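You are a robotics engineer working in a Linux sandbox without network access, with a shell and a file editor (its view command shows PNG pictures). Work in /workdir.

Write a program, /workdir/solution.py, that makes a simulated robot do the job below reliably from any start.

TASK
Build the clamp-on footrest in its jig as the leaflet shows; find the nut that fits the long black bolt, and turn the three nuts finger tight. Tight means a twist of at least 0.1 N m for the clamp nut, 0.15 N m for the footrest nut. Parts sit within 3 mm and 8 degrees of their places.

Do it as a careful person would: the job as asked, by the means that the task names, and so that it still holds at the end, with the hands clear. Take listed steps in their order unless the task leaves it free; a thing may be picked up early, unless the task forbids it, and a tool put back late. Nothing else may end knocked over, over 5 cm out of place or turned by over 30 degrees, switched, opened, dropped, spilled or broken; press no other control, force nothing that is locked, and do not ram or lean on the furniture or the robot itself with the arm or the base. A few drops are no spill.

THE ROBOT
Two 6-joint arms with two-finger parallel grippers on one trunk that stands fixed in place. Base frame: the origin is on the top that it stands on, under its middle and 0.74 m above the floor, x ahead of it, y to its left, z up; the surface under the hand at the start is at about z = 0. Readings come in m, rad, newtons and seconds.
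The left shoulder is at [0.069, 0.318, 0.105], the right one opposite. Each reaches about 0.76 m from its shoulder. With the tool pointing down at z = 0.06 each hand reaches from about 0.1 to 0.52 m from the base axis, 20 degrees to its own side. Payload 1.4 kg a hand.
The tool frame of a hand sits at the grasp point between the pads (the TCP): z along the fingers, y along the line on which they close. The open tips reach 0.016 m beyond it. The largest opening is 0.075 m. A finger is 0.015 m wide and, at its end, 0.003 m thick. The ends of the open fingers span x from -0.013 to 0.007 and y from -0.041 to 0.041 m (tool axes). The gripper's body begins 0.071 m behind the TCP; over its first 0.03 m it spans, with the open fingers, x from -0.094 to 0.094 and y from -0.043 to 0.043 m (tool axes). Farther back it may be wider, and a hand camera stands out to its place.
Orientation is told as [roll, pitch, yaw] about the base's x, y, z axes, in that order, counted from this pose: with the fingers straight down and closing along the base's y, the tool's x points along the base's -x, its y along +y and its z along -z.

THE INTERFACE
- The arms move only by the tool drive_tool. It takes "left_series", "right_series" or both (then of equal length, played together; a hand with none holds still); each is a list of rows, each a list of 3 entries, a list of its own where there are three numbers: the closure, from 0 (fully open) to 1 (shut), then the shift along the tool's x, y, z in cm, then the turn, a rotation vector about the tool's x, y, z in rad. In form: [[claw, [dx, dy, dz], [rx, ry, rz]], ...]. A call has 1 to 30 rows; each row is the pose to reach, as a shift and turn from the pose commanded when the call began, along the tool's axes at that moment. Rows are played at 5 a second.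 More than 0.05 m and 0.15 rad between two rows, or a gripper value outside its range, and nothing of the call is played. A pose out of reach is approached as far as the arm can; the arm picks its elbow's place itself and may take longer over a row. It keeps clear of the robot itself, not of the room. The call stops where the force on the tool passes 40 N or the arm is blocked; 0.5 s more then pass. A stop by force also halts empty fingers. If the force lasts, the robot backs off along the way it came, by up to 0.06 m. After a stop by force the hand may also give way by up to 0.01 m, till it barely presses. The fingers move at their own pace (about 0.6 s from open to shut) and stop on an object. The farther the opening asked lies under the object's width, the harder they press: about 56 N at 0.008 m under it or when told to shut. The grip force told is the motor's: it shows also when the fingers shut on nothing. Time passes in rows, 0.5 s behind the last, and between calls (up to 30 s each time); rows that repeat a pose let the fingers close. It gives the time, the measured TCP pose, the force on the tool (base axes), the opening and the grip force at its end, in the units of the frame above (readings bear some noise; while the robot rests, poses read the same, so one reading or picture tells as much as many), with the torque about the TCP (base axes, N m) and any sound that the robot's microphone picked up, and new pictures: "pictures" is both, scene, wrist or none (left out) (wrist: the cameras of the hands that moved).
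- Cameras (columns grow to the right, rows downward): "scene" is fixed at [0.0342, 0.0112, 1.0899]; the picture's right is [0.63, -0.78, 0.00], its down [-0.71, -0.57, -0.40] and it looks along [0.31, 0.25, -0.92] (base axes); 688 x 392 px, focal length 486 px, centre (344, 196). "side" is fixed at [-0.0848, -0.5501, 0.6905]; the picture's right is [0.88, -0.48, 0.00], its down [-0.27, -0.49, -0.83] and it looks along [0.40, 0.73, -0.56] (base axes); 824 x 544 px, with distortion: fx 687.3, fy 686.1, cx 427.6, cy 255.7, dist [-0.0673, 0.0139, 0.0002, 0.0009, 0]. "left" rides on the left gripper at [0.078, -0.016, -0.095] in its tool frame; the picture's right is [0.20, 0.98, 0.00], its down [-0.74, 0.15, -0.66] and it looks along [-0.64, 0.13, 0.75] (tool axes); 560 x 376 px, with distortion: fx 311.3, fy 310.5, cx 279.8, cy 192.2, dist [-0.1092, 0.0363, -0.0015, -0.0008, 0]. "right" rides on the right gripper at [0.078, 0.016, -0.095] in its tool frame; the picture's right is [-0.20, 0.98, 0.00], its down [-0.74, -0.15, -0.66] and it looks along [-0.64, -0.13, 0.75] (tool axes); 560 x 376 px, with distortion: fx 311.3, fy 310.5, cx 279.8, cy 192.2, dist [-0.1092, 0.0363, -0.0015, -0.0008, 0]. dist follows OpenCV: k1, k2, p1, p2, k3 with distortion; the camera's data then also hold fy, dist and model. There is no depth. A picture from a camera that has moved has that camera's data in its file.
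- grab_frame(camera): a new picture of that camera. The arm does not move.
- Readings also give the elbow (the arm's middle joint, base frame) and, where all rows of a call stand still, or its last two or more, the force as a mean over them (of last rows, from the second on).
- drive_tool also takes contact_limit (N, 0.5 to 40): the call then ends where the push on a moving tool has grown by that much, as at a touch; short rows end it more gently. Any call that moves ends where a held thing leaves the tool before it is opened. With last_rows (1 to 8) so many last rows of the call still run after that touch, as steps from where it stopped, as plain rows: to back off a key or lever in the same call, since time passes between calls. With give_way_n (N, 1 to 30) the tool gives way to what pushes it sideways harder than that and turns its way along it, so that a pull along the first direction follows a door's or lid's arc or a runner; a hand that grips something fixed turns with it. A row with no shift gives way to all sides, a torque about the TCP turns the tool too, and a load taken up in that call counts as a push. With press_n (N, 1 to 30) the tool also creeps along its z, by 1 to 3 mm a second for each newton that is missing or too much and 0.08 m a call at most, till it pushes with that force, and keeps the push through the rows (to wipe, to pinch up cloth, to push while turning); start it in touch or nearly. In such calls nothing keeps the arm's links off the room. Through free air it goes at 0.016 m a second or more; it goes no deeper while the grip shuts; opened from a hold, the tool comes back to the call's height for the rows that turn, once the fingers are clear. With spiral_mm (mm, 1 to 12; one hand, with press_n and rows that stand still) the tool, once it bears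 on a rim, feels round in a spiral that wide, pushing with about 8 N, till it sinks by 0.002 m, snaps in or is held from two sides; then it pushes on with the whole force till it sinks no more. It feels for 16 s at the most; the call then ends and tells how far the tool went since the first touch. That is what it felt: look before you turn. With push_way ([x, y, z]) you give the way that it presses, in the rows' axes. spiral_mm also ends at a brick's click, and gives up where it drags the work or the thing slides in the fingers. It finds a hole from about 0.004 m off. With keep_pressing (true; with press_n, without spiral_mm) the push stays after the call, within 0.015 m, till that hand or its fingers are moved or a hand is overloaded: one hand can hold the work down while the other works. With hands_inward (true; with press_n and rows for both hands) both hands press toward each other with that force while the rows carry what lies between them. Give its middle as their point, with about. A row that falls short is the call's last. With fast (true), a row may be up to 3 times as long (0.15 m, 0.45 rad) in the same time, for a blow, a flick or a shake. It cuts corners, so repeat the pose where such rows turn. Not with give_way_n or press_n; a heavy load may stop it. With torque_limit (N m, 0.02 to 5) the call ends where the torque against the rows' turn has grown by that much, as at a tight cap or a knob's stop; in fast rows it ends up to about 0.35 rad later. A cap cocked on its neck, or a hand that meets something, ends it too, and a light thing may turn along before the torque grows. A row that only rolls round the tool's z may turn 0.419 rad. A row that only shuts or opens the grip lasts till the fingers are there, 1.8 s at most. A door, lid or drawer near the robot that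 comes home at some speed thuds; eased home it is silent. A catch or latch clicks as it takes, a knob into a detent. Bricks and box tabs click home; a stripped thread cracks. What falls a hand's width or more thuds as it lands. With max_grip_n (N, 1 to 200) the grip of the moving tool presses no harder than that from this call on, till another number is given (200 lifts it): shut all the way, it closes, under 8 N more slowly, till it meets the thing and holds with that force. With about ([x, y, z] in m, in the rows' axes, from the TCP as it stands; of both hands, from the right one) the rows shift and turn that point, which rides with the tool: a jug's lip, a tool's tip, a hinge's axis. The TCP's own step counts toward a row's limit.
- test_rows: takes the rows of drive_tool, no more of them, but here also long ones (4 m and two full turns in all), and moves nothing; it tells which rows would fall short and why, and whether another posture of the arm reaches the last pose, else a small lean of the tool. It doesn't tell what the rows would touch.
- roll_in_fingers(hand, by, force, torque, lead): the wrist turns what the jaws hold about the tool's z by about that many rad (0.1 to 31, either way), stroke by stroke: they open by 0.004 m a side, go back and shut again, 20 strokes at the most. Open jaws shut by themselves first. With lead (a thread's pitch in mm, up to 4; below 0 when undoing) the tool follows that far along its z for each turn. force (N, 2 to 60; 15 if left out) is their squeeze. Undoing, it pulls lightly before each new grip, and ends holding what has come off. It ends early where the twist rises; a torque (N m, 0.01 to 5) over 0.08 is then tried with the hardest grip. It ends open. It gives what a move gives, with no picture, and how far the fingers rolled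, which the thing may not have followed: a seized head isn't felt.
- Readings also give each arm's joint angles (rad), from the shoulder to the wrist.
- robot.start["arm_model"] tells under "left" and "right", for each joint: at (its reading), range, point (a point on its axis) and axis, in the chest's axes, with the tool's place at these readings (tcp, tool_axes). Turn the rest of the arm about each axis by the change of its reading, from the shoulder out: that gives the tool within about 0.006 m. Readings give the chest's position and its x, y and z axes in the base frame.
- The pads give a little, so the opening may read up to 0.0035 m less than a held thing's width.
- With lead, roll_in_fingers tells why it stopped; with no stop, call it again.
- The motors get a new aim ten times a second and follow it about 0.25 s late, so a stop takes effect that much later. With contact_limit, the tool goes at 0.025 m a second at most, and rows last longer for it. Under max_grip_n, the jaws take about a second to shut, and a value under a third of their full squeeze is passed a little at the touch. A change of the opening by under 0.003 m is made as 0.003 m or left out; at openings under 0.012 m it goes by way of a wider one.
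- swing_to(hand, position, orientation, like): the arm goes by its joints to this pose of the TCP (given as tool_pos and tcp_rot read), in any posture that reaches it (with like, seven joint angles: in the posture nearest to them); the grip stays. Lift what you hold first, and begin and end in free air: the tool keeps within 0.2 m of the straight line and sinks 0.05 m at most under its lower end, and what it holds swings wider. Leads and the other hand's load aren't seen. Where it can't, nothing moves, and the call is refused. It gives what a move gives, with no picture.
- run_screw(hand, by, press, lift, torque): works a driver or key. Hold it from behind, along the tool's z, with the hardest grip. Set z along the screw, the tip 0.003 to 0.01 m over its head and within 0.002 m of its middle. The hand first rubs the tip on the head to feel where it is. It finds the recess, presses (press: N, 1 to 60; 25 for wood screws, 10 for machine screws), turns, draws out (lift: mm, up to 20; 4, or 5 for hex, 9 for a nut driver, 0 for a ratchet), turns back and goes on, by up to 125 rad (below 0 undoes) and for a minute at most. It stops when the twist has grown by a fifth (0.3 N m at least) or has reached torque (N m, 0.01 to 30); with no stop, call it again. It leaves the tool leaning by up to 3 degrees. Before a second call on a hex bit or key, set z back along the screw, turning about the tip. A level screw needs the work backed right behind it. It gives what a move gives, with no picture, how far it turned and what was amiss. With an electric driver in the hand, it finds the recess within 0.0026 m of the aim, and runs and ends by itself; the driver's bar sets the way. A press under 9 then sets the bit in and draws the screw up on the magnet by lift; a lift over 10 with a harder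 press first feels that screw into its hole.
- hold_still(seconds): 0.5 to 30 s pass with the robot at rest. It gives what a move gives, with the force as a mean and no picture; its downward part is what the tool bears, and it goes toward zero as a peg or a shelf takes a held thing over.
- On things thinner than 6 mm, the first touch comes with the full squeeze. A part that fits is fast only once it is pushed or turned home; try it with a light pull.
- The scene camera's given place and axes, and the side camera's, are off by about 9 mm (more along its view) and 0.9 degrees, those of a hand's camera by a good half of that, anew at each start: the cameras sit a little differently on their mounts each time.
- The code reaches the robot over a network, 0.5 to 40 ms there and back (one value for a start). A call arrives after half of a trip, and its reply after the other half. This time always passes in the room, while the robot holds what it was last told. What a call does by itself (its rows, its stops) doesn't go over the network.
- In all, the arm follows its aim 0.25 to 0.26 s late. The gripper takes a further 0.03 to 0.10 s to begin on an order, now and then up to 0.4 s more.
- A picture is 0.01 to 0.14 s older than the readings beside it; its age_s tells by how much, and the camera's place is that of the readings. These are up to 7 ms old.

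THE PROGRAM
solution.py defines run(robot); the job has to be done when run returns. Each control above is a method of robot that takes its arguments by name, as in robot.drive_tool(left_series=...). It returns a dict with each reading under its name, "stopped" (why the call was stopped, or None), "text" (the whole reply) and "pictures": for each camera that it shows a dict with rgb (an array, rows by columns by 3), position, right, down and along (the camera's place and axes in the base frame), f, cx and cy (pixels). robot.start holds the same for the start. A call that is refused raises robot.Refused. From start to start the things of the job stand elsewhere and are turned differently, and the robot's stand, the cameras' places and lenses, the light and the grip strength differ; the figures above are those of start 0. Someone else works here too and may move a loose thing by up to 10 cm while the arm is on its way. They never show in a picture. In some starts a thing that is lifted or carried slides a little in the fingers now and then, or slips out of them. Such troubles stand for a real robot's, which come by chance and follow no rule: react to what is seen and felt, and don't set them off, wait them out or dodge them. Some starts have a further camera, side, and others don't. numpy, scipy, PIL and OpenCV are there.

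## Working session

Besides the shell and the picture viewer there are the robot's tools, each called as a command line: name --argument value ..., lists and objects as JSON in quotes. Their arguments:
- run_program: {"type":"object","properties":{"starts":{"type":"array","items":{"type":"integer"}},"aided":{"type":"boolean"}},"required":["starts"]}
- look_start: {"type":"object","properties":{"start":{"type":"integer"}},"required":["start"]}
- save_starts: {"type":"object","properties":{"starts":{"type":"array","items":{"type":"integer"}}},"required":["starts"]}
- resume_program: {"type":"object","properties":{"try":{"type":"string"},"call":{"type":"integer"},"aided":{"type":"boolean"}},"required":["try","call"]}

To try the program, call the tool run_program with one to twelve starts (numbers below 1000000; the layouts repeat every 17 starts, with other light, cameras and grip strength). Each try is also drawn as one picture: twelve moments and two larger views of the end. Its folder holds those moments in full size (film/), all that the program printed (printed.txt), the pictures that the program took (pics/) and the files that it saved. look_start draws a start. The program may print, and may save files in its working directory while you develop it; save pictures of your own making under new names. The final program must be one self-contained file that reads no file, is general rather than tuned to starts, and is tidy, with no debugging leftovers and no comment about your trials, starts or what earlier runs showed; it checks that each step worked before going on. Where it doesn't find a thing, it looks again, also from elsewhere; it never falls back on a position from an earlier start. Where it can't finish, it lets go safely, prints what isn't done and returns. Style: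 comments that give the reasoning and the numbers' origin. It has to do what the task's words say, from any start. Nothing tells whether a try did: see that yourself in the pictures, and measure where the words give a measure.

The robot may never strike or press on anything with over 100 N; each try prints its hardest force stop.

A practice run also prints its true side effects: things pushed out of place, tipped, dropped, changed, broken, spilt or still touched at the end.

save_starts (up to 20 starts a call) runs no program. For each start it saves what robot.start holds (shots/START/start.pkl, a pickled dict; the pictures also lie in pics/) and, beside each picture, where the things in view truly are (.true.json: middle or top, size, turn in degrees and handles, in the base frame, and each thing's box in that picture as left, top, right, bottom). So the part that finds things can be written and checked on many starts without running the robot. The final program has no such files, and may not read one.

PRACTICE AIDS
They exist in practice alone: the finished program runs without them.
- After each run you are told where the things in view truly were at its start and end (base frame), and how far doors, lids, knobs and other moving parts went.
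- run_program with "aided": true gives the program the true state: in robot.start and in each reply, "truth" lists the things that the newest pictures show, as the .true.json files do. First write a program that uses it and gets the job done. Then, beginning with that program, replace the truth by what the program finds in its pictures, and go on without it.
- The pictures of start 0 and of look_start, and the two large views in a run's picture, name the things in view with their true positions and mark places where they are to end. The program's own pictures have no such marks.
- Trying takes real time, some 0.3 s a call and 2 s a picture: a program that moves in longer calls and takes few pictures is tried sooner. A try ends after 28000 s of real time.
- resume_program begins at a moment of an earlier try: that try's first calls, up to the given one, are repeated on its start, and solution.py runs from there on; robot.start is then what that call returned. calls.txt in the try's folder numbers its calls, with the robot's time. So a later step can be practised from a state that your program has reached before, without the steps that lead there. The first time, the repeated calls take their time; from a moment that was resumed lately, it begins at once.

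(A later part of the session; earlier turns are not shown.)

```bash
cd /workdir; cat src/d_view.py src/e_hand.py
```

```text
# ---------------------------------------------------------------------------------- pictures

class View:
    """A picture with its camera; T is the camera's pose (x right, y down, z along the view)."""

    def __init__(self, picture):
        self.rgb = np.asarray(picture["rgb"])
        self.focal = np.array([picture["f"], picture.get("fy", picture["f"])])
        self.middle = np.array([picture["cx"], picture["cy"]])
        self.lens = np.array(picture.get("dist", np.zeros(5)), float)
        self.T = pose(picture["position"], Rotation.from_matrix(
            np.transpose([picture["right"], picture["down"], picture["along"]])).as_rotvec())
        self.blind = np.zeros(self.rgb.shape[:2], bool)
        self.screens = []       # shapes that ride with the camera, and their poses in its frame
        self.load = None        # the shape of what its hand holds
        # The square root evens out edges in light and shade; two colour channels go with it.
        root = np.sqrt(self.rgb.astype(np.float32) + 8) * 16
        grey = root.mean(2)
        self.image = np.dstack([grey, (root[..., 0] - root[..., 2]) / 2, root[..., 1] - grey])

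    def grain(self):
        """The direction of the edge at each pixel, as a complex number with twice its angle, up to 1 long."""
        smooth = cv2.GaussianBlur(self.image, (0, 0), 0.7)
        slope = (cv2.Sobel(smooth, cv2.CV_32F, 1, 0) + 1j * cv2.Sobel(smooth, cv2.CV_32F, 0, 1)) / 8
        return ((slope ** 2).sum(2) / ((abs(slope) ** 2).sum(2) + 3 ** 2)).astype(np.complex64)

    def grains(self):
        """The grain spread over 0, 2, 4 and 8 pixels, and made up so that a lone edge is nearly as strong."""
        parts = np.dstack([self.grain.real, self.grain.imag])
        spread = [cv2.GaussianBlur(parts, (0, 0), s) @ np.complex64([1, 1j]) * (1 + s * s / 3) ** 0.5 for s in (2, 4, 8)]
        return np.array([self.grain] + [grain / np.maximum(abs(grain), 1) for grain in spread])

    def pixels(self, points):
        """Where points, given in the camera's frame, appear."""
        xy = points[..., :2] / np.maximum(points[..., 2:], 1e-3)
        x, y = np.moveaxis(np.clip(xy, -1.6, 1.6), -1, 0)
        k1, k2, p1, p2 = self.lens[:4].tolist()
        r2 = x * x + y * y
        gain = 1 + k1 * r2 + k2 * r2 * r2
        gain += 2 * (p1 * y + p2 * x)
        (fx, fy), (cx, cy) = self.focal.tolist(), self.middle.tolist()
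        return np.stack([(x * gain + p2 * r2) * fx + cx, (y * gain + p1 * r2) * fy + cy], -1)

    def project(self, points):
        return self.pixels(apply(inv(self.T), points))

    def on_level(self, pixels, z):
        """Where the rays of these pixels meet the height z."""
        K = np.array([[self.focal[0], 0, self.middle[0]], [0, self.focal[1], self.middle[1]], [0, 0, 1]])
        xy = cv2.undistortPoints(np.array(pixels, float).reshape(-1, 1, 2), K, self.lens).reshape(-1, 2)
        rays = np.c_[xy, np.ones(len(xy))] @ self.T[:3, :3].T
        return self.T[:3, 3] + rays * ((z - self.T[2, 3]) / np.minimum(rays[:, 2:], -1e-3))

    def read(self, image, pixels, *layers):
        u, v = np.moveaxis((pixels + 0.5).astype(int), -1, 0)
        return image[(*layers, v.clip(0, len(self.rgb) - 1), u.clip(0, self.rgb.shape[1] - 1))]

    def shows(self, pixels):
        (u, v), (rows, columns) = np.moveaxis(pixels, -1, 0), self.blind.shape
        return (u > 3) & (v > 3) & (u < columns - 4) & (v < rows - 4) & ~self.read(self.blind, pixels)

    def silhouette(self, shape, T):
        """The pixels that a shape covers, with T its pose in the camera's frame."""
        mask = np.zeros(self.blind.shape, np.uint8)
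        for solid in shape.solids:
            points = apply(T, solid)
            if points[:, 2].max() > 0.01:
                hull = cv2.convexHull(np.round(self.pixels(points) * 8).astype(np.int32))
                cv2.fillConvexPoly(mask, hull, 1, cv2.LINE_8, 3)
        return mask > 0

    def edges(self, shape, T, screens=()):
        """The edge points of a shape that show: on the shape, in the picture, and their normals.

        T and the poses of the screens, which are other things that may hide it, are in the camera's frame.
        """
        k = shape.seen(inv(T)[:3, 3])
        points = apply(T, shape.points[k])
        pixels = self.pixels(points)
        # Very near, the arm's error of a millimetre is too many pixels; a held part is free of that error.
        keep = self.shows(pixels) & (points[:, 2] > (0.03 if shape is self.load else 0.07))
        for other, S in [*screens, *self.screens]:
            back = inv(S)
            keep &= ~other.hides(back[:3, 3], apply(back, points), 0.3 * MM)
        k, points, pixels = k[keep], points[keep], pixels[keep]
        along = self.pixels(points + 1e-4 * shape.tangents[k] @ T[:3, :3].T) - pixels
        return shape.points[k], pixels, along[:, ::-1] * (-1, 1) / (norm(along, axis=1, keepdims=True) + 1e-12)

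    def slopes(self, pixels, normals, offsets):
        """The picture's slope along the normals at these offsets, which are half a pixel apart."""
        steps = np.arange(offsets[0] - 1, offsets[-1] + 1.01, 0.5)
        profile = 0
        for aside in (-1.2, 0, 1.2):
            at = (pixels + aside * normals[:, ::-1] * (-1, 1))[:, None] + steps[:, None] * normals[:, None]
            profile = profile + cv2.remap(self.image, at.astype(np.float32), None, cv2.INTER_CUBIC,
                                          borderMode=cv2.BORDER_REPLICATE)
        return norm(profile[:, 4:] - profile[:, :-4], axis=2) / 6

    def match(self, pixels, normals, reach):
        """How far along each normal the likeliest edge lies, and how much to trust it."""
        offsets = np.arange(-reach, reach + 0.01, 0.5)
        slope = self.slopes(pixels, normals, offsets)
        before, at, after = slope[:, :-2], slope[:, 1:-1], slope[:, 2:]
        merit = ((at >= before) & (at > after)) * at / (at + 4) * np.exp(-0.8 * (offsets[1:-1] / reach) ** 2)
        best = np.arange(len(pixels)), merit.argmax(1)
        a, b, c = before[best], at[best], after[best]
        offset = offsets[1:-1][best[1]] + 0.25 * np.clip((a - c) / np.minimum(a - 2 * b + c, -1e-6), -1, 1)
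        return offset, (merit.max(1) > 0) * b * b / (b * b + 9)


def fit(sights, place, x, doubt, reaches, mean=None, noise=1.0):
    """Find the numbers x that lay the shapes' edges on the edges in the pictures.

    sights lists (view, shape, screens), and place(x) gives each shape's pose in its camera's frame.
    doubt is the spread of x about the mean beforehand, and noise that of an edge in pixels. Edges
    are sought within each of the reaches in turn. Returns x and the share of edges that were found.
    """
    x = np.array(x, float)
    mean = x.copy() if mean is None else mean
    weight = np.diag(np.power(doubt, -2.0))
    found = 0
    for reach in reaches:
        poses = place(x)
        change = np.array([place(x + 1e-6 * e) - poses for e in np.eye(len(x))]) / 1e-6
        rows = []
        for i, (view, shape, screens) in enumerate(sights):
            points, pixels, normals = view.edges(shape, poses[i], screens)
            if len(points):
                at = apply(poses[i], points)
                pull = np.stack([((view.pixels(at + 1e-6 * e) - pixels) * normals).sum(1) for e in np.eye(3)], 1)
                J = np.einsum("ma,kma->mk", pull / 1e-6, apply(change[:, i], points))
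                rows.append((J, *view.match(pixels, normals, reach)))
        if not rows:
            return x, 0
        J, offset, trust = map(np.concatenate, zip(*rows))
        step = np.zeros(len(x))
        for _ in range(4):      # reweighting leaves out the edges that belong to something else
            w = trust / (1 + (4 * (offset - J @ step) / reach) ** 2) / noise ** 2
            step = np.linalg.solve(J.T @ (J * w[:, None]) + weight, J.T @ (w * offset) + weight @ (mean - x))
        x += step
        found = (trust * (abs(offset - J @ step) < 0.7)).sum() / max(len(trust), 30)
    return x, found


def locate(thing, views, doubt, reaches, others=(), pivot=None):
    """A thing's pose, refined within the doubt: shift and turn along the pivot's axes, or the base's at its middle."""
    pivot = pose(thing.centre) if pivot is None else pivot
    cameras, rest = inv([view.T for view in views]), inv(pivot) @ thing.T
    sights = [(view, thing.shape, [(other.shape, C @ other.T) for other in others if other is not thing])
              for view, C in zip(views, cameras)]
    x, _ = fit(sights, lambda x: cameras @ moved(pivot, x) @ rest, np.zeros(6), np.maximum(doubt, 1e-6), reaches, noise=2)
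    return moved(pivot, x) @ rest


def measure(views, things, doubts, anchors=(), reaches=(4, 3, 2, 2), held=None, pivots=None):
    """Refine the things' poses together with the cameras', which the anchors pin down.

    Each thing has a doubt: shift and turn along the axes of its pivot, by default its own frame.
    One of them may be held, and so rides with the first camera. Returns their poses and the cameras'.
    """
    poses = np.array([thing.T for thing in [*things, *anchors]])
    pivots = np.array([thing.T for thing in things] if pivots is None else pivots).reshape(-1, 4, 4)
    # A calibrated camera errs by about 1.5 mm and 0.006 rad, counted at what it looks at.
    spots = np.array([view.T for view in views]) @ up(0.16)
    doubt = np.r_[np.tile([1.5 * MM] * 3 + [0.006] * 3, len(views)), np.ravel(doubts)]
    rides = np.array([thing is held for thing in [*things, *anchors]])[:, None, None]

    def unpack(x):
        x = x.reshape(-1, 6)
        cameras = moved(spots, x[:len(views)]) @ up(-0.16)
        now = np.concatenate([moved(pivots, x[len(views):]) @ inv(pivots) @ poses[:len(things)], poses[len(things):]])
        return np.where(rides, cameras[0] @ inv(views[0].T) @ now, now), cameras

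    def place(x):
        now, cameras = unpack(x)
        return (inv(cameras)[:, None] @ now).reshape(-1, 4, 4)

    shapes = [thing.shape for thing in [*things, *anchors]]
    sights = [(view, shape, [(other, T) for k, (other, T) in enumerate(zip(shapes, inv(view.T) @ poses)) if k != i])
              for view in views for i, shape in enumerate(shapes)]
    x, _ = fit(sights, place, np.zeros(len(doubt)), np.maximum(doubt, 1e-6), reaches, noise=2)
    now, cameras = unpack(x)
    return now[:len(things)], cameras


def scan(thing, views, shifts, turns=(np.eye(4),), others=(), slack=0):
    """Try the thing at these shifts (base axes) and turns (its own axes); edges may be off by the slack.

    Returns the best pose and its score: 1 if the pictures have an edge along all of its edges, 0 by chance.
    """
    best = thing.T, -1
    for turn in turns:
        T, total, count = thing.T @ turn, 0, 0
        for view in views:
            camera = inv(view.T)
            points, _, normals = view.edges(thing.shape, camera @ T,
                                            [(other.shape, camera @ other.T) for other in others if other is not thing])
            every = slice(None, None, len(points) // 120 + 1)
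            points = apply(camera @ T, points[every])
            at = view.pixels(np.float32(points) + np.float32(shifts @ camera[:3, :3].T)[:, None])
            grain = (view.read(view.grains, at, np.digitize(view.focal[0] * slack / points[:, 2], (1.4, 2.8, 5.6)))
                     if slack else view.read(view.grain, at))
            agree = (grain * (normals[every] @ (1, -1j)) ** 2).real
            total, count = total + (agree * view.shows(at)).sum(1), count + len(points)
        if count and total.max() / max(count, 40) > best[1]:
            best = pose(shifts[total.argmax()]) @ T, total.max() / max(count, 40)
    return best


def square(half, step, heights=(0,)):
    steps = np.arange(-round(half / step), round(half / step) + 1) * step
    return grid(steps, steps, heights)


def between_pads(part, views, tool, others, search):
    """The pose of a held part, which may have slid and swung between the pads, and its score.

    Without the search, it is only sought close to where it was.
    """
    pads = tool @ up(0.008)

    def refined(T, doubt):
        trial = Thing(part.kind, T, part.shape)
        trial.T = locate(trial, views, [doubt, 0.3 * MM, doubt, 0.01, 20 * doubt, 0.015], (6, 4, 3, 2, 2), others, pads)
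        return trial.T, scan(trial, views, np.zeros((1, 3)))[1]     # hiding behind the others is no gain

    def merit(trial):
        """Small slides are likelier than large ones."""
        off = inv(pads) @ trial[0] @ inv(part.T) @ pads
        return trial[1] - 0.2 * norm(turn_of(off)) - 3 * norm(off[:3, 3])

    trials = [refined(part.T, 1.5 * MM)]
    if search:
        shifts = grid(np.arange(-24, 24.1, 1.2), [0], np.arange(-12, 30.1, 1.2)) @ tool[:3, :3].T * MM
        swings = inv(part.T) @ pads @ about("y", np.arange(-0.45, 0.46, 0.03)) @ inv(pads) @ part.T
        rough = [scan(part, views, shifts, [swing], slack=1.2 * MM) for swing in swings]
        trials += [refined(T, 2 * MM) for T, _ in sorted(rough, key=merit)[-5:]]
    return max(trials, key=merit)


# ---------------------------------------------------------------------------------- the hand

OPEN = 0.075
RAIL_ROW = 338          # below this row of a hand's picture the gripper's rail may show
# Where the hand cameras are meant to sit in the tool frame (the mean of what the robot tells).
MOUNTS = {"left": pose((0.078, -0.0162, -0.095), (-0.5998, -0.4876, 1.303)),
          "right": pose((0.078, 0.0161, -0.095), (-0.5149, -0.6322, 1.6898))}
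# What the calibration finds, with its spread beforehand: the offset of each joint's reading, the
# play in each joint, a shift of the whole arm, and the camera's shift and turn on its mount.
OFFSET, PLAY, SHIFT, MOUNT = slice(0, 6), slice(6, 12), slice(12, 15), slice(15, 21)
CALIBRATION_DOUBT = np.r_[0.015, 0.007, 0.01, [0.1] * 3, [0.002] * 6, [0.003] * 3, [0.004] * 3, [0.005] * 3]
# The fingertips are only millimetres from where they are read although they are turned by degrees, so
# the shift is counted at the TCP in this posture, in the middle of the arm's range.
MIDDLE = np.array([0, 0.44, 1.3, 1.41, PI / 2, 0])


def hand_balls():
    """Balls (x, y, z, radius) in the tool frame that cover the +y finger, and the gripper's body.

    The farther from the fingertips, the more a small turn of the tool tells, and the larger they are.
    """
    finger = []
    for solid in FINGER.solids:
        for t in np.linspace(0, 1, 4):
            layer = solid[:4] + t * (solid[4:] - solid[:4])
            (x0, _, z), (x1, thick, _) = layer.min(0), layer.max(0)
            xs, radius = np.linspace(x0, x1, int((x1 - x0) / (9 * MM)) + 2), 0.05 * (TIP - z)
            finger.append(grid(xs, (radius, thick), [z], [radius]).round(6))
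    rail = np.vstack([grid(np.linspace(-94, 8, 10), np.linspace(-43, 43, 8), [-71], [5]),
                      grid(np.linspace(-84, -2, 4), (-33, 0, 33), [-88], [16])])
    motor = grid([-44], [0], [-110, -135], [34])
    camera = np.array([[82, 0, -100, 26], [50, 0, -120, 20], [20, 0, -125, 20]])
    return np.unique(np.vstack(finger), axis=0), np.vstack([rail, motor, camera]) * MM


FINGER_BALLS, BODY_BALLS = hand_balls()
BODY = Shape([box(-94, 8, -43, 43, -104, -71), cylinder(34, -170, -104, x=-44, n=8), box(10, 105, -35, 35, -140, -85)], step=20)
# A few large balls round the open gripper, for keeping the two arms apart.
BULK = np.array([(x, s * y, z, r) for s in (-1, 1) for x, y, z, r in (
    (-4, 26, -4, 28), (-22, 32, -42, 40), (-66, 24, -78, 42), (-8, 24, -82, 36), (-44, 0, -122, 42), (66, 8, -110, 46))]) * MM
# The robot refuses to bring its gripper, taken as wide open, near its own base and upper arm. These
# balls (one side, and the camera) and the sizes in own_gap match what test_rows refuses within 5 mm.
GUARDED = np.array([(7, 42, 11, 0), (-5, 38, -23, 14), (-3, 53, -62, 12), (-54, 47, -58, 17), (82, 18, -114, 16)]) * MM


class Hand:
    """One arm with its gripper and camera.

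    Joint angles are always the readings' ones; poses are true ones, after calibration.
    """

    def __init__(self, robot, side):
        self.robot, self.side, self.arm = robot, side, Arm(robot.start, side)
        self.calibration = np.zeros(21)
        self.calibrated = False
        self.table = None           # the table's tones in its camera
        self.sample = None          # one of its views, with the fingers open
        self.floor = 0.125          # it travels above this height, which clears the long bolt while that is loose
        self.error = np.eye(4)      # at the jig: what a pose has to be multiplied by, for the tool to get there
        self.held = None            # the Thing in the fingers, with its pose in the tool frame
        self.held_width = 0
        self.opening = OPEN         # as commanded
        self.play = np.zeros(6)     # at which end of its play each joint is
        self.q = np.array(robot.start[side + "_joint angles"])[JOINTS]
        self.aim, self.aim_known = self.q, False        # the commanded joint angles
        # A joint trails its command by sag + friction * (way it last moved). Both are tracked, from
        # 0.005 to 0.015 rad of friction at first, and are added to every command.
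        self.way = np.zeros(6)
        self.lag = np.c_[np.zeros(6), [0.005, 0.015, 0.015, 0.013, 0.008, 0.007]]
        self.lag_doubt = np.tile(np.diag([0.01, 0.005]) ** 2, (6, 1, 1))
        self.read(robot.start)

    def read(self, reply):
        """Take the joint angles from a reply, refined by the tool's position, which is told more finely."""
        q = np.array(reply[self.side + "_joint angles"])[JOINTS]
        J = self.arm.jacobian(q)[:3]
        miss = np.array(reply[self.side + "_tool_pos"]) - self.arm.forward(q)[:3, 3]
        q += J.T @ np.linalg.solve(J @ J.T + 0.03 * np.eye(3), miss)
        self.play = np.clip(self.play + (q - self.q) / 0.005, -1, 1)
        self.q, self.width, self.reply = q, reply[self.side + "_width"], reply

    def tool_at(self, q, play=0, calibration=None):
        c = self.calibration if calibration is None else calibration
        return pose(self.shift(c)) @ self.arm.forward(q + c[OFFSET] + c[PLAY] * play)

    def shift(self, calibration=None):
        c = self.calibration if calibration is None else calibration
        read, true = self.arm.forward([MIDDLE, MIDDLE + c[OFFSET]])[:, :3, 3]
        return c[SHIFT] + read - true

    def mount(self, calibration=None):
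        c = (self.calibration if calibration is None else calibration)[MOUNT]
        return pose(c[:3]) @ moved(MOUNTS[self.side], np.r_[0, 0, 0, c[3:]])

    @property
    def tool(self):
        return self.tool_at(self.q, self.play)

    @property
    def column(self):
        """Points up the waist."""
        return np.c_[np.tile(self.arm.base, (3, 1)), (0.02, 0.06, 0.1)] + self.shift()

    def solve(self, T):
        c = self.calibration
        return self.arm.inverse(pose(-self.shift()) @ T) - c[OFFSET] - c[PLAY] * self.play

    def balls(self, q, opening):
        """Balls that cover the gripper, and balls that cover the arm, at a stack of joint angles."""
        finger = FINGER_BALLS + (0, opening / 2, 0, 0)
        gripper = np.vstack([finger, finger * (1, -1, 1, 1), BODY_BALLS])
        gripper[-3:, 1] = MOUNTS[self.side][1, 3] * np.array([1, 0.7, 0.3])
        links = pose(self.shift()) @ self.arm.links(q + self.calibration[OFFSET])
        points = self.arm.points
        arm = [apply(links[:, i], np.linspace(points[i], points[i + 1], n)) for i, n in ((1, 8), (2, 8), (3, 3))]
        return apply(links[:, 5] @ self.arm.tool, gripper[:, :3]), gripper[:, 3], np.concatenate(arm, 1), 0.042

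    def bulk(self, q):
        """The middles and radii of a few balls that cover the whole arm, at a stack of joint angles."""
        _, _, arm, thick = self.balls(q, OPEN)
        middles = np.concatenate([apply(self.tool_at(q), BULK[:, :3]), arm], 1)
        return middles, np.r_[BULK[:, 3], np.full(arm.shape[1], thick + 0.005)]

    def screens(self, tool):
        """The gripper's shapes and their poses."""
        return [(FINGER, tool @ np.diag([1, s, 1, 1]) @ pose((0, self.width / 2, 0))) for s in (-1, 1)] + [(BODY, tool)]

    def own_gap(self, q):
        """How far a stack of postures is from those that the robot refuses as meeting its body."""
        balls = np.vstack([GUARDED[:-1], GUARDED[:-1] * (1, -1, 1, 1),
                           GUARDED[-1:] * (1, np.sign(MOUNTS[self.side][1, 3]), 1, 1)])
        links, base = self.arm.links(q), np.r_[self.arm.base, 0]
        at = apply(links[..., 5, :, :] @ self.arm.tool, balls[:, :3])
        shoulder, elbow = self.arm.points[1:3]
        off = apply(inv(links[..., 1, :, :]), at) - shoulder
        along = np.clip(off[..., 2:], 0, (elbow - shoulder)[2])
        gaps = [norm(off - along * (0, 0, 1), axis=-1) - 0.04, norm(off, axis=-1) - 0.0465,
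                norm(np.maximum(abs(at - base) - (0.018, 0.084, 0.051), 0), axis=-1) - 0.0205]
        return (np.min(gaps, 0) - balls[:, 3]).min(-1)

    def allowed(self, path):
        """Whether the robot would go down and up this way, given from the bottom, with the command leading it."""
        if self.own_gap(path).min() > 0.018:
            return True
        if not self.aim_known:
            self.find_aim()
        wide = np.r_[path[-1, 0], MIDDLE[1:5], path[-1, 5]]
        lead = self.lag[:, 1] * np.sign(path[0] - path[1])
        path = np.vstack([np.linspace(self.aim, wide, 8)[1:], np.linspace(wide, path[-1], 8)[1:],
                          path[::-1] + self.lag[:, 0] + lead, path + self.lag[:, 0] - lead])
        steps = inv(self.arm.forward(self.aim)) @ self.arm.forward(self.arm.within(path, 0.01))
        return "short" not in self.robot.test_rows(**self.rows(steps, self.opening))["text"]

    def look(self):
        view = View(self.robot.grab_frame(camera=self.side)["pictures"][self.side])
        view.hand, view.q, view.play, view.width = self, self.q, self.play, self.width
        return self.place_camera(view)

    def place_camera(self, view):
        """Give a view of this hand its camera's pose, and blind it to the gripper."""
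        view.T = self.tool_at(view.q, view.play) @ self.mount()
        blind = np.zeros_like(view.blind)
        blind[RAIL_ROW:] = True
        for s in (-1, 1):
            blind |= view.silhouette(FINGER, inv(self.mount()) @ np.diag([1, s, 1, 1]) @ pose((0, view.width / 2, 0)))
        # Till the camera's place on its mount is known, the fingers may be 6 mm from where they are thought.
        view.blind = ndimage.binary_dilation(blind, iterations=3 if self.calibrated else 16)
        return view

    def look_close(self):
        """A view in which the fingers hide only what lies behind them."""
        view = self.look()
        view.blind = np.arange(len(view.blind))[:, None] + 0 * view.blind > RAIL_ROW
        view.screens = self.screens(inv(self.mount()))[:2]
        view.load = self.held and self.held.shape
        return view

    def find_aim(self):
        """Make the command known, which it is not at the start or after a stop: swing to where the tool is.

        Close to its own body the robot refuses that; then the command is guessed, till the next move.
        """
        q = self.arm.within(self.q, 0.02)
        T = self.arm.forward(q)
        try:
            self.read(self.robot.swing_to(hand=self.side, position=T[:3, 3].tolist(), like=np.insert(q, 2, 0).tolist(),
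                                          orientation=Rotation.from_matrix((T @ DOWN)[:3, :3]).as_euler("xyz").tolist()))
            self.aim, self.way, self.aim_known = q, np.zeros(6), True
        except self.robot.Refused:
            self.aim = self.q + self.lag[:, 0] + self.lag[:, 1] * self.way

    def rows(self, steps, opening):
        return {self.side + "_series": [[float(1 - opening / OPEN), (100 * T[:3, 3]).tolist(), turn_of(T).tolist()]
                                        for T in steps]}

    def play_rows(self, steps, opening, **options):
        """One call; raises Stopped if the robot ends it early or falls short."""
        reply = self.robot.drive_tool(**self.rows(steps, opening), **options)
        self.read(reply)
        self.opening = opening
        if reply["stopped"] or any("out of reach" in key for key in reply):
            self.aim_known = False
            raise Stopped(f"the {self.side} arm stopped: {reply['stopped'] or 'out of reach'}")

    def grip(self, opening, squeeze=200):
        """Move the fingers alone."""
        self.play_rows([np.eye(4)] * 2, min(opening, OPEN), max_grip_n=squeeze)

    def follow(self, path, opening=None, hold=2, free=True, **options):
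        """Move through joint angles, one a row, and rest for some rows. free: nothing is touched."""
        if not self.aim_known:
            self.find_aim()
        path = np.atleast_2d(path)
        before, aims = self.q, [self.aim]
        for last, q in zip(np.vstack([before, path]), path):
            self.way = np.clip(self.way + (q - last) / 0.0015, -1, 1)
            aim = self.arm.within(q + self.lag[:, 0] + self.lag[:, 1] * self.way, 0.005)
            step = inv(self.arm.forward(aims[-1])) @ self.arm.forward(aim)
            n = int(max(norm(step[:3, 3]) / 0.047, norm(turn_of(step)) / 0.14)) + 1   # a row's limits
            aims += list(np.linspace(aims[-1], aim, n + 1)[1:])
        aims = np.array(aims[1:] + aims[-1:] * hold)
        for first in range(0, len(aims), 30):
            chunk = aims[first:first + 30]
            self.play_rows(inv(self.arm.forward(self.aim)) @ self.arm.forward(chunk),
                           self.opening if opening is None else min(opening, OPEN), **options)
            self.aim = chunk[-1]
        if free:
            # In free air, friction shows as 6 N upward at the most.
            if self.reply[self.side + "_force"][2] > 10:
                raise Trouble(f"the {self.side} hand has come down on something")
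            if self.aim_known:
                self.learn_lag(norm(self.q - before))

    def learn_lag(self, distance):
        """One Kalman step for each joint that is pushing against its friction."""
        self.lag_doubt += np.diag([0.0012 ** 2 + 0.008 ** 2 * distance, 0.0007 ** 2])
        for j in np.flatnonzero(abs(self.way) == 1):
            h, P = np.array([1, self.way[j]]), self.lag_doubt[j]
            gain = P @ h / (h @ P @ h + 0.002 ** 2)
            self.lag[j] += gain * (self.aim[j] - self.q[j] - h @ self.lag[j])
            self.lag_doubt[j] = P - np.outer(gain, h @ P)
        self.lag = np.clip(self.lag, (-0.05, 0), (0.05, 0.04))

    def line(self, T, step=4 * MM, start=None):
        """Joint angles along the straight line to T."""
        start = self.tool if start is None else start
        off = inv(start) @ T
        x = np.r_[off[:3, 3], turn_of(off)]
        n = int(max(norm(x[:3]) / step, norm(x[3:]) / (10 * step))) + 1
        return self.solve(moved(start, np.outer(np.arange(1, n + 1) / n, x)))

    def glide(self, T, step=4 * MM, **options):
        """Go straight to T, by so much a row."""
        path = self.line(T, step)
        if self.arm.room(path).min() < -0.01:
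            raise Trouble("a straight move is out of reach")
        self.follow(path, **options)

    def rise(self, height):
        """Go straight up by this height, or as far as the joints allow."""
        path = self.line(up(height) @ self.tool)
        path = path[np.cumprod(self.arm.room(path) > min(0.01, self.arm.room(self.q) - 0.01)).astype(bool)]
        if len(path):
            self.follow(path, free=False)

    def settle(self, T, within=0.5 * MM, point=(0, 0, 0), tries=5, free=True):
        """Bring the tool to T, till a point that rides on it is there within so much.

        Where it may touch something, the joints' friction cannot be learnt; then what is missing is added to the aim.
        """
        extra = np.zeros(3)
        for attempt in range(tries):
            miss = (T - self.tool)[:3] @ (*point, 1)
            if norm(miss * (1, 1, 0.7)) < within:
                return
            if attempt and not free:
                extra += np.clip(miss, -3 * MM, 3 * MM) * (0.6, 0.6, 1)
            self.glide(pose(extra) @ T, free=free)
```

```bash
cd /workdir; cat src/f_plan.py src/g_calib.py
```

```text
# ---------------------------------------------------------------------------------- keeping clear

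WAIST = Shape([cylinder(42, 0, 150, n=12)])
# Where a hand's camera may have a thing (right and down, in focal lengths): best over the fingers. The camera
# looks outward, so that what is close to the arm's base shows only between them or beside them.
SPOTS = ((0, -0.25), (0, 0.25), (-0.55, -0.2), (0.55, -0.2))


class Bench:
    """What stands on the table, and the ways round it."""

    def __init__(self, hands):
        self.hands = hands
        self.things = []
        # The camera's pole, as wide as its foot since the robot keeps that far off, and the arms' mounting plates.
        self.fixed = [Thing("pole", pose(), Shape([cylinder(55, 0, 900, n=12)], step=20))]
        self.fixed += [Thing("plate", pose((*hand.arm.base, 0)), Shape([box(-37, 37, -100, 100, 0, 6)]))
                       for hand in hands]
        # Till the leaflets have been seen, a row of them is assumed as near as they can stand.
        self.leaflets = [Thing("leaflet", pose((0.39, y, 0))) for y in (-0.63, -0.21, 0.21, 0.63)]
        # The long bolt may stand so near the left arm's base that the upper arm knocks it over when it leans
        # out by 0.6 rad. So it leans less till that place has been seen.
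        self.lean = 0.4

    def clearance(self, hand, q, opening=None, held=None, skip=(), floor=0.0):
        """How far the arm, gripper and held thing keep from everything else, up to 2 cm.

        q is a stack of joint angles, and floor a height, or one for each.
        """
        q = np.atleast_2d(q)
        out = np.full(len(q), -1.0)
        ok = hand.arm.room(q) > -0.01
        if not ok.any():
            return out
        gripper, radii, arm, thick = hand.balls(q[ok], hand.width if opening is None else opening)
        tool = hand.tool_at(q[ok])
        gap = np.minimum(0.5 * (hand.own_gap(q[ok]) + 0.007), 0.02)      # counted short, as it is known less well
        if held:
            load = apply(tool @ held.T, held.shape.points[::max(1, len(held.shape.points) // 150)])
            gripper, radii = np.concatenate([gripper, load], 1), np.r_[radii, np.zeros(load.shape[1])]
            gap = np.minimum(gap, np.where(load[..., 2] < 0.16, norm(load[..., :2] - hand.arm.base, axis=2), 1).min(1) - 0.045)
        gap = np.minimum(gap, (gripper[..., 2] - radii).min(1) - np.broadcast_to(floor, len(q))[ok])
        gap = np.minimum(gap, arm[:, 3:, 2].min(1) - thick - min(np.max(floor), 0.11))
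        points = np.concatenate([gripper, arm], 1)
        radii = np.r_[radii, np.full(arm.shape[1], thick)]
        gap = np.minimum(gap, self.apart(hand, q[ok]) - 0.02)
        if hand is self.hands[0]:
            gap[q[ok, 1] > max(self.lean, hand.q[1] + 0.01)] = 0
        # Only postures whose gripper or arm comes near a thing are looked at closely.
        hull = np.concatenate([apply(tool, np.array([[0, 0, -0.04]])), arm], 1)
        for thing in self.fixed + self.leaflets + self.things:
            back = inv(thing.T)
            rough = thing.shape.distance(apply(back, hull.reshape(-1, 3)), 0.16).reshape(len(hull), -1)
            near = (rough[:, 0] < 0.16) | (rough.min(1) < thick + 0.02)
            if near.any() and thing not in skip:
                local = apply(back, points[near].reshape(-1, 3))
                big = np.tile(radii > 0.0051, near.sum())
                distance = np.empty(len(local))
                distance[big] = thing.shape.distance(local[big], 0.02 + thick)
                distance[~big] = thing.shape.distance(local[~big], 0.025)
                gap[near] = np.minimum(gap[near], (distance.reshape(near.sum(), -1) - radii).min(1))
        out[ok] = gap
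        return out

    def apart(self, hand, q, other_q=None):
        """How far a stack of postures keeps from the other arm."""
        other = self.hands[hand is self.hands[0]]
        ours, radii = hand.bulk(q)
        theirs, their_radii = other.bulk(np.atleast_2d(other.q if other_q is None else other_q))
        return np.min([(norm(ours[:, :, None] - balls, axis=-1) - radii[:, None] - their_radii).min((1, 2))
                       for balls in theirs], 0)

    def robot_in(self, view):
        """The pixels of a hand's picture that show the arms, their plates or the pole."""
        camera = inv(view.T)
        mask = np.any([view.silhouette(thing.shape, camera @ thing.T) for thing in self.fixed], 0).astype(np.uint8)
        for hand in self.hands:
            _, _, arm, thick = hand.balls((view.q if view.hand is hand else hand.q)[None], OPEN)
            for ball in apply(camera, np.vstack([hand.column, arm[0, :12]])):
                if ball[2] > 0.05 and abs(ball[:2]).max() < 1.4 * ball[2]:
                    cv2.circle(mask, np.round(view.pixels(ball)).astype(int), int(view.focal[0] * thick / ball[2]), 1, -1)
        return mask > 0

    def lowest(self, hand, q):
        gripper, radii, _, _ = hand.balls(q, hand.width)
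        low = (gripper[..., 2] - radii).min(1)
        if hand.held:
            low = np.minimum(low, apply(hand.tool_at(q) @ hand.held.T, hand.held.shape.corners)[..., 2].min(1))
        return low

    def route(self, hand, goal):
        """Joint angles to pass on a free way to the goal.

        Low things that have no model, and parts that someone has moved, are cleared by a floor
        that rises from both ends of the way.
        """
        ends = np.array([hand.q, goal])
        places, lows = hand.tool_at(ends)[:, :3, 3], self.lowest(hand, ends)
        needs = np.minimum(self.clearance(hand, ends, held=hand.held) - 0.001, 0.012)

        def free(a, b):
            q = np.linspace(a, b, int(self.length(hand, a, b) / 0.015) + 3)
            away = hand.tool_at(q)[:, None, :3, 3] - places
            floor = np.minimum((lows - 0.015 + 0.7 * norm(away[..., :2], axis=2)).min(1), hand.floor - 0.012)
            need = np.minimum((needs + 0.1 * norm(away, axis=2)).min(1), 0.012)
            return all((self.clearance(hand, q[k::3], held=hand.held, floor=np.maximum(floor[k::3], 0))
                        >= need[k::3]).all() for k in range(3))

        if min(needs) < -0.5:
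            raise Trouble("a pose is out of reach")
        if free(*ends):
            return [goal]
        # Trees of ways grow from both ends till they meet: first straight up, then at random into the open.
        random = np.random.default_rng(0)
        trees = [[[q]] for q in ends]
        for attempt in range(500):
            i = attempt % 2
            way = trees[i][0 if attempt < 16 else random.integers(len(trees[i]))]
            if attempt < 16 or random.uniform() < 0.3:
                via = self.higher(hand, way[-1], 0.02 * (attempt // 2 % 8 + 1))
            else:
                open_air = random.uniform((-0.4, -0.4, 1.0, 0.9, 1.4, 0), (0.4, 0.4, 1.8, 1.5, 1.75, 0))
                open_air[[0, 5]] += way[-1][::5] + random.choice(3, 2) / 2 * (ends[1 - i] - way[-1])[::5]
                via = way[-1] + random.uniform(0.3, 1) * (open_air - way[-1])
            if hand.arm.room(via) > 0.03 and free(way[-1], via):
                trees[i].append(way + [via])
                for other in sorted(trees[1 - i], key=lambda other: norm(other[-1] - via))[:3]:
                    if free(via, other[-1]):
                        path = (way + [via] + other[::-1])[::1 - 2 * i]
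                        for k in range(len(path) - 2, 0, -1):
                            if free(path[k - 1], path[k + 1]):
                                del path[k]
                        return np.array(path[1:])
        raise Trouble("no free way")

    @staticmethod
    def higher(hand, q, height):
        """The posture so much higher; pitched outward and drawn in where the wrist is at its limit."""
        T, pitches = hand.tool_at(q), np.arange(0, 1.3, 0.1)
        out = np.r_[T[:2, 3] - hand.arm.base, 0]
        poses = pose(turn=np.outer(pitches, np.cross(out, (0, 0, 1)) / norm(out))) @ T
        poses[:, :3, 3] = T[:3, 3] + (0, 0, height) - np.outer(0.1 * pitches * (norm(out) > 0.42), out)
        postures = hand.solve(poses)
        return postures[(hand.arm.room(postures) > 0.03).argmax()]

    @staticmethod
    def length(hand, a, b):
        """About how far the gripper's farthest part goes between two postures."""
        T = hand.tool_at(np.linspace(a, b, 5))
        steps = inv(T[:-1]) @ T[1:]
        return (norm(steps[:, :3, 3], axis=1) + 0.12 * norm(turn_of(steps), axis=1)).sum()

    def travel(self, hand, goal, hold=4, opening=None):
        """Go to these joint angles through free air. Each leg eases in and out, so no corner is cut."""
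        path, at = [], hand.q
        for via in self.route(hand, goal):
            if norm(via - at) > 1e-6:
                n = int(max(self.length(hand, at, via) / (0.022 if hand.held else 0.03), abs(via - at).max() / 0.1)) + 2
                t = np.arange(1, n + 1) / n
                path += list(at + np.outer(t - 0.6 * np.sin(2 * PI * t) / (2 * PI), via - at))
                at = via
        hand.follow(path or [goal], hold=hold, opening=opening)

    @staticmethod
    def viewpoints(hand, point, distances, spot=SPOTS[0], lowest=0.6):
        """Postures from which the camera has a point at this spot of its picture, and the cameras' poses.

        The camera looks down by the lowest angle or more.
        """
        heading, dip, spin, distance = grid(np.arange(-PI, PI, 0.3), np.arange(lowest, 1.5, 0.17),
                                            np.arange(-PI, PI, 0.35), distances).T
        ray = np.array((*spot, 1)) / norm((*spot, 1))
        cameras = (pose(point) @ about("z", heading) @ about("y", PI / 2 + dip) @ about("z", spin) @ up(-distance)
                   @ pose(turn=np.cross(ray, (0, 0, 1)) / np.sinc(np.arccos(ray[2]) / PI)))
        tools = cameras @ inv(hand.mount())
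        q = hand.solve(tools)
        keep = np.flatnonzero((hand.arm.room(q) > 0.06) & (abs(q[:, 4] - PI / 2) < 1) & (tools[:, 2, 3] > hand.floor + TIP))
        keep = keep[hand.own_gap(q[keep]) > 0.025]
        return q[keep], cameras[keep]

    def first_clear(self, hand, q, margin=0.012):
        """The index of the first of these postures that is clear of everything, or None."""
        for first in range(0, len(q), 20):
            clear = self.clearance(hand, q[first:first + 20], held=hand.held, floor=hand.floor - margin) >= margin
            if clear.any():
                return first + int(clear.argmax())
        return None

    def postures_to_see(self, hand, point, count):
        """A few near postures from which a point shows from well different sides."""
        options = [self.viewpoints(hand, point, (0.16, 0.19, 0.22, 0.26, 0.31, 0.37), spot) for spot in SPOTS]
        q, cameras = map(np.concatenate, zip(*options))
        rays = cameras[:, :3, 3] - point
        distance = norm(rays, axis=1)
        rays /= distance[:, None]
        cost = 10 * distance + 1.5 * (np.arange(len(q)) >= len(options[0][0])) + 0.5 * (q[:, 4] - PI / 2) ** 2
        posts = [Thing("waist", pose((*other.arm.base, 0)), WAIST) for other in self.hands]
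        for thing in self.fixed + self.leaflets + self.things + posts:
            back = inv(thing.T)
            if thing.shape.distance(apply(back, point[None]), 1)[0] > 0.012:
                cost += 3 * thing.shape.hides(apply(back, point[None])[0], apply(back, cameras[:, :3, 3]), 0.01)
        chosen, at = [], hand.q
        while len(chosen) < count:
            order = np.argsort(cost + 0.3 * norm(q - at, axis=1))[:400]
            first = self.first_clear(hand, q[order])
            if first is None:
                break
            at = q[order[first]]
            chosen.append(at)
            cost += 3 * np.exp(-(norm(rays - rays[order[first]], axis=1) / 0.5) ** 2)
        return np.array(chosen)

    def posture_to_watch(self, watcher, hand, way):
        """A posture from which to see the jig and what the other hand holds, as that goes through these postures.

        It is to tell how far the part is from the holding hand's own camera, so it looks across that one's view.
        """
        held, tools, jig = hand.held, hand.tool_at(way), next(thing for thing in self.things if thing.kind == "jig")
        every = slice(None, None, len(held.shape.points) // 40 + 1)
        points = apply(tools @ held.T, held.shape.points[every])
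        middle, marks = points[0].mean(0), apply(jig.T, JIG.points[::10])
        options = [self.viewpoints(watcher, (middle + jig.centre) / 2, np.arange(0.2, 0.5, 0.04), spot, 0.25) for spot in SPOTS[:2]]
        q, cameras = map(np.concatenate, zip(*options))

        def shown(points):
            local = apply(inv(cameras), points.reshape(-1, 3))
            return (watcher.sample.shows(watcher.sample.pixels(local)) & (local[..., 2] > 0.1)).mean(1)

        rays, theirs = cameras[:, :3, 3] - middle, (tools[0] @ hand.mount())[:3, 3] - middle
        merit = norm(np.cross(rays, theirs), axis=1) / norm(rays, axis=1) ** 2 * shown(points) ** 2 * shown(marks)
        order = np.argsort(-merit)[:1500]
        order = order[self.apart(watcher, q[order], way) > 0.05][:300]
        for i in order:
            hidden = np.zeros(points.shape[1], bool)
            for shape, T in hand.screens(tools[0]) + [(thing.shape, thing.T) for thing in self.fixed + self.things]:
                hidden |= shape.hides(apply(inv(T), cameras[i, None, :3, 3])[0], apply(inv(T), points[0]), 0)
            merit[i] *= 1 - hidden.mean()
        order = order[np.argsort(-merit[order])]
        first = self.first_clear(watcher, q[order])
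        if first is None:
            raise Trouble(f"the {watcher.side} hand cannot get a view of the jig")
        return q[order[first]]


# ---------------------------------------------------------------------------------- calibration

def blue(rgb):
    """The jig's blue: its share of blue over red is about 0.25, and the table's about -0.3."""
    rgb = cv2.blur(rgb, (3, 3)).astype(float)
    return (rgb[..., 2] - rgb[..., 0]) / (rgb[..., 2] + rgb[..., 0] + 10) > 0.06


def jig_guesses(views):
    """Places on the table where a patch of the plate's size is blue and its surroundings are not."""
    xs, ys = np.arange(0, 0.62, 0.005), np.arange(-0.75, 0.8, 0.005)
    cells = grid(xs, ys, [0.015])
    count = total = 0
    for view in views:
        pixels = view.project(cells)
        count = count + view.shows(pixels)
        total = total + view.shows(pixels) * view.read(blue(view.rgb), pixels)
    share = (total / np.maximum(count, 1)).reshape(len(xs), len(ys))
    score = 2 * ndimage.uniform_filter(share, 25, mode="constant") - 1.5 * ndimage.uniform_filter(share, 41)
    score = ndimage.gaussian_filter(score, 1)
    peaks = np.argwhere((score == ndimage.maximum_filter(score, 31)) & (score > 0.25))
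    return [pose((xs[i], ys[j], 0)) for i, j in sorted(peaks, key=lambda p: -score[tuple(p)])[:3]]


def tour(hand, q):
    """An order of these postures that always goes to the nearest one next."""
    left, order, at = list(range(len(q))), [], hand.q
    while left:
        order.append(min(left, key=lambda i: norm((q[i] - at) * (2, 1, 1, 1, 1, 1))))
        left.remove(order[-1])
        at = q[order[-1]]
    return order


def views_from(bench, hand, postures):
    views = []
    for i in tour(hand, postures):
        try:
            bench.travel(hand, postures[i], hold=5)
            if not hand.held and hand.opening < OPEN:
                hand.grip(OPEN)
            views.append(hand.look())
        except Trouble as trouble:
            print("a view is left out:", trouble)
    return views


def jig_views(bench, hand, jig, count):
    """Pictures of the jig from postures that differ as much as they can."""
    for lowest, farthest in ((0.6, 0.36), (0.4, 0.46)):       # lower and farther only if the jig is out of reach
        q, _ = bench.viewpoints(hand, jig[:3, 3] + (0, 0, 0.02), np.arange(0.2, farthest, 0.05), lowest=lowest)
        q = q[::len(q) // 1200 + 1]
        q = q[bench.clearance(hand, q, floor=hand.floor - 0.01) > 0.015]
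        if len(q) > 20 * count:
            break
    if len(q) < count:
        raise Trouble("the jig cannot be seen from enough sides")
    spread = q * (1, 1, 1, 1, 1.3, 0.6)
    chosen = [norm(spread - spread.mean(0), axis=1).argmin()]
    while len(chosen) < count:
        chosen.append(norm(spread[:, None] - spread[chosen], axis=2).min(1).argmax())
    return views_from(bench, hand, q[chosen])


def calibrate(hand, views, jig, jig_known):
    """Fit the hand's calibration, and the jig's pose unless it is known, to pictures of the jig."""
    q, play = np.array([view.q for view in views]), np.array([view.play for view in views])

    def place(x):
        cameras = hand.tool_at(q, play, x[:21]) @ hand.mount(x[:21])
        return inv(cameras) @ moved(jig, np.r_[x[21:23], 0, 0, 0, x[23]])

    doubt = np.r_[CALIBRATION_DOUBT, [1e-6] * 3 if jig_known else (0.015, 0.015, 0.3)]
    x = np.r_[hand.calibration, 0, 0, 0]
    if not hand.calibrated:
        # At first the jig shows up to 50 pixels from where it is expected, too far to match edges.
        # So the middles of the blue patches are matched first, and the jig's turn by their overlap.
        patches = []
        for view, T in zip(views, place(x)):
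            labels, n = ndimage.label(blue(view.rgb) & ~view.blind)
            near = ndimage.binary_dilation(view.silhouette(JIG, T), iterations=25)
            patches.append(ndimage.binary_fill_holes(labels == 1 + np.bincount(labels[near], minlength=n + 2)[1:].argmax()))
        middle = np.array([[0, 0, 0.015]])
        for step in range(7):
            if step in (2, 4) and not jig_known:
                def overlap(yaw):
                    masks = [view.silhouette(JIG, T) & ~view.blind for view, T in zip(views, place(np.r_[x[:23], yaw]))]
                    return sum((a & b).sum() / max((a | b).sum(), 1) for a, b in zip(masks, patches))
                best = max(x[23] + (np.arange(-PI, PI, PI / 18) if step == 2 else np.arange(-0.12, 0.13, 0.03)), key=overlap)
                jig, x[23] = jig @ about("z", best), 0
                x[21:23] = about("z", -best)[:2, :2] @ x[21:23]
            masks = [view.silhouette(JIG, T) & ~view.blind for view, T in zip(views, place(x))]
            good = np.array([min(a.sum(), b.sum()) > 1500 for a, b in zip(masks, patches)])
            if good.sum() < 4:
                raise Trouble("no jig here")
            miss = np.array([np.subtract(ndimage.center_of_mass(b), ndimage.center_of_mass(a))[::-1]
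                             for a, b, ok in zip(masks, patches, good) if ok]).ravel()
            at = np.array([views[0].pixels(apply(place(x + 1e-6 * e), middle))[good].ravel()
                           for e in np.vstack([np.zeros(24), np.eye(24)])])
            J = (at[1:] - at[0]).T / 1e-6
            w = 1 / (1 + (miss / (60 if step < 2 else 8)) ** 2) / 4 ** 2
            x += np.linalg.solve(J.T @ (J * w[:, None]) + np.diag(doubt ** -2), J.T @ (w * miss) - x / doubt ** 2)
    # Edges of one picture err together by about 0.3 pixels, so each of some hundreds counts as 5 pixels.
    sights = [(view, JIG, ()) for view in views]
    x, _ = fit(sights, place, x, doubt, (10, 8, 6, 5, 4, 3), np.zeros(24), noise=5)
    # Now the fingers are near enough to be matched too. They tie the camera to the tool.
    hand.calibration, hand.calibrated = x[:21], True
    bare = [copy.copy(hand.place_camera(view)) for view in views if view.width > OPEN - 0.001]
    for view in bare:
        view.blind = np.arange(len(view.blind))[:, None] + 0 * view.blind > RAIL_ROW
    x, _ = fit(sights + [(view, OPEN_FINGERS, ()) for view in bare],
               lambda x: np.concatenate([place(x), [inv(hand.mount(x[:21]))] * len(bare)]),
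               x, doubt, (10, 8, 6, 4, 3, 2, 2), np.zeros(24), noise=5)
    found = fit(sights, place, x, np.full(24, 1e-9), (2,))[1]
    if found < 0.35:
        hand.calibration, hand.calibrated = np.zeros(21), False
        raise Trouble("the jig's edges do not fit")
    hand.calibration = x[:21]
    for view in views:
        hand.sample = hand.place_camera(view)
    return moved(jig, np.r_[x[21:23], 0, 0, 0, x[23]]), found


def survey(bench, hand, centre, radius, seen):
    """Look over the table round a centre, till it all has been seen well from two sides, as far as it can be."""
    cells = grid(np.arange(-0.03, 0.56, 0.025), np.arange(-0.7, 0.76, 0.025), [0.005])
    cells = cells[norm(cells[:, :2] - centre[:2], axis=1) < radius]
    random, sample = np.random.default_rng(len(seen)), hand.sample
    q = random.uniform(np.maximum(hand.arm.limits[:, 0] + 0.06, (-1.8, -0.8, 0.8, 0.2, 0.7, -3)),
                       np.minimum(hand.arm.limits[:, 1] - 0.06, (1.8, 0.8, 2.4, 3, 2.45, 3)), (30000, 6))
    tools = hand.tool_at(q)
    keep = (tools[:, 2, 3] > hand.floor + 0.02) & (tools[:, 2, 3] < 0.25) & ((tools @ hand.mount())[:, 2, 2] < -0.45)
    q = q[keep & (tools[:, 0, 3] > 0.05) & (abs(tools[:, 1, 3]) < 0.65)][:1000]
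    q = q[hand.own_gap(q) > 0.03]
    q = q[bench.clearance(hand, q, floor=hand.floor - 0.01) > 0.015]

    def quality(camera):
        """About the pixels per millimetre on each cell, up to 1.2."""
        eye, local = camera[:3, 3], apply(inv(camera), cells)
        rays = cells - eye
        length = norm(rays, axis=1)
        hidden = ~sample.shows(sample.pixels(local)) | (local[:, 2] < 0)
        for post in [(0, 0)] + [other.arm.base for other in bench.hands]:
            t = np.clip(rays[:, :2] @ (post - eye[:2]) / (rays[:, :2] ** 2).sum(1), 0, 1)
            hidden |= norm(eye[:2] + t[:, None] * rays[:, :2] - post, axis=1) < 0.045
        return np.minimum(0.31 / length * np.sqrt(eye[2] / length), 1.2) * ~hidden

    best = np.sort([np.zeros(len(cells))] * 2 + [quality(view.T) for view in seen], axis=0)[-2:]
    options = np.array([quality(camera) for camera in hand.tool_at(q) @ hand.mount()])
    chosen = []
    while len(chosen) < 16:
        gain = (np.maximum(options - best[1], 0) + 0.6 * np.maximum(np.minimum(options, best[1]) - best[0], 0)).sum(1)
        gain[chosen] = 0
        if gain.max() < 5:
            break
        chosen.append(gain.argmax())
        best = np.sort([*best, options[chosen[-1]]], axis=0)[-2:]
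    return views_from(bench, hand, q[chosen])
```

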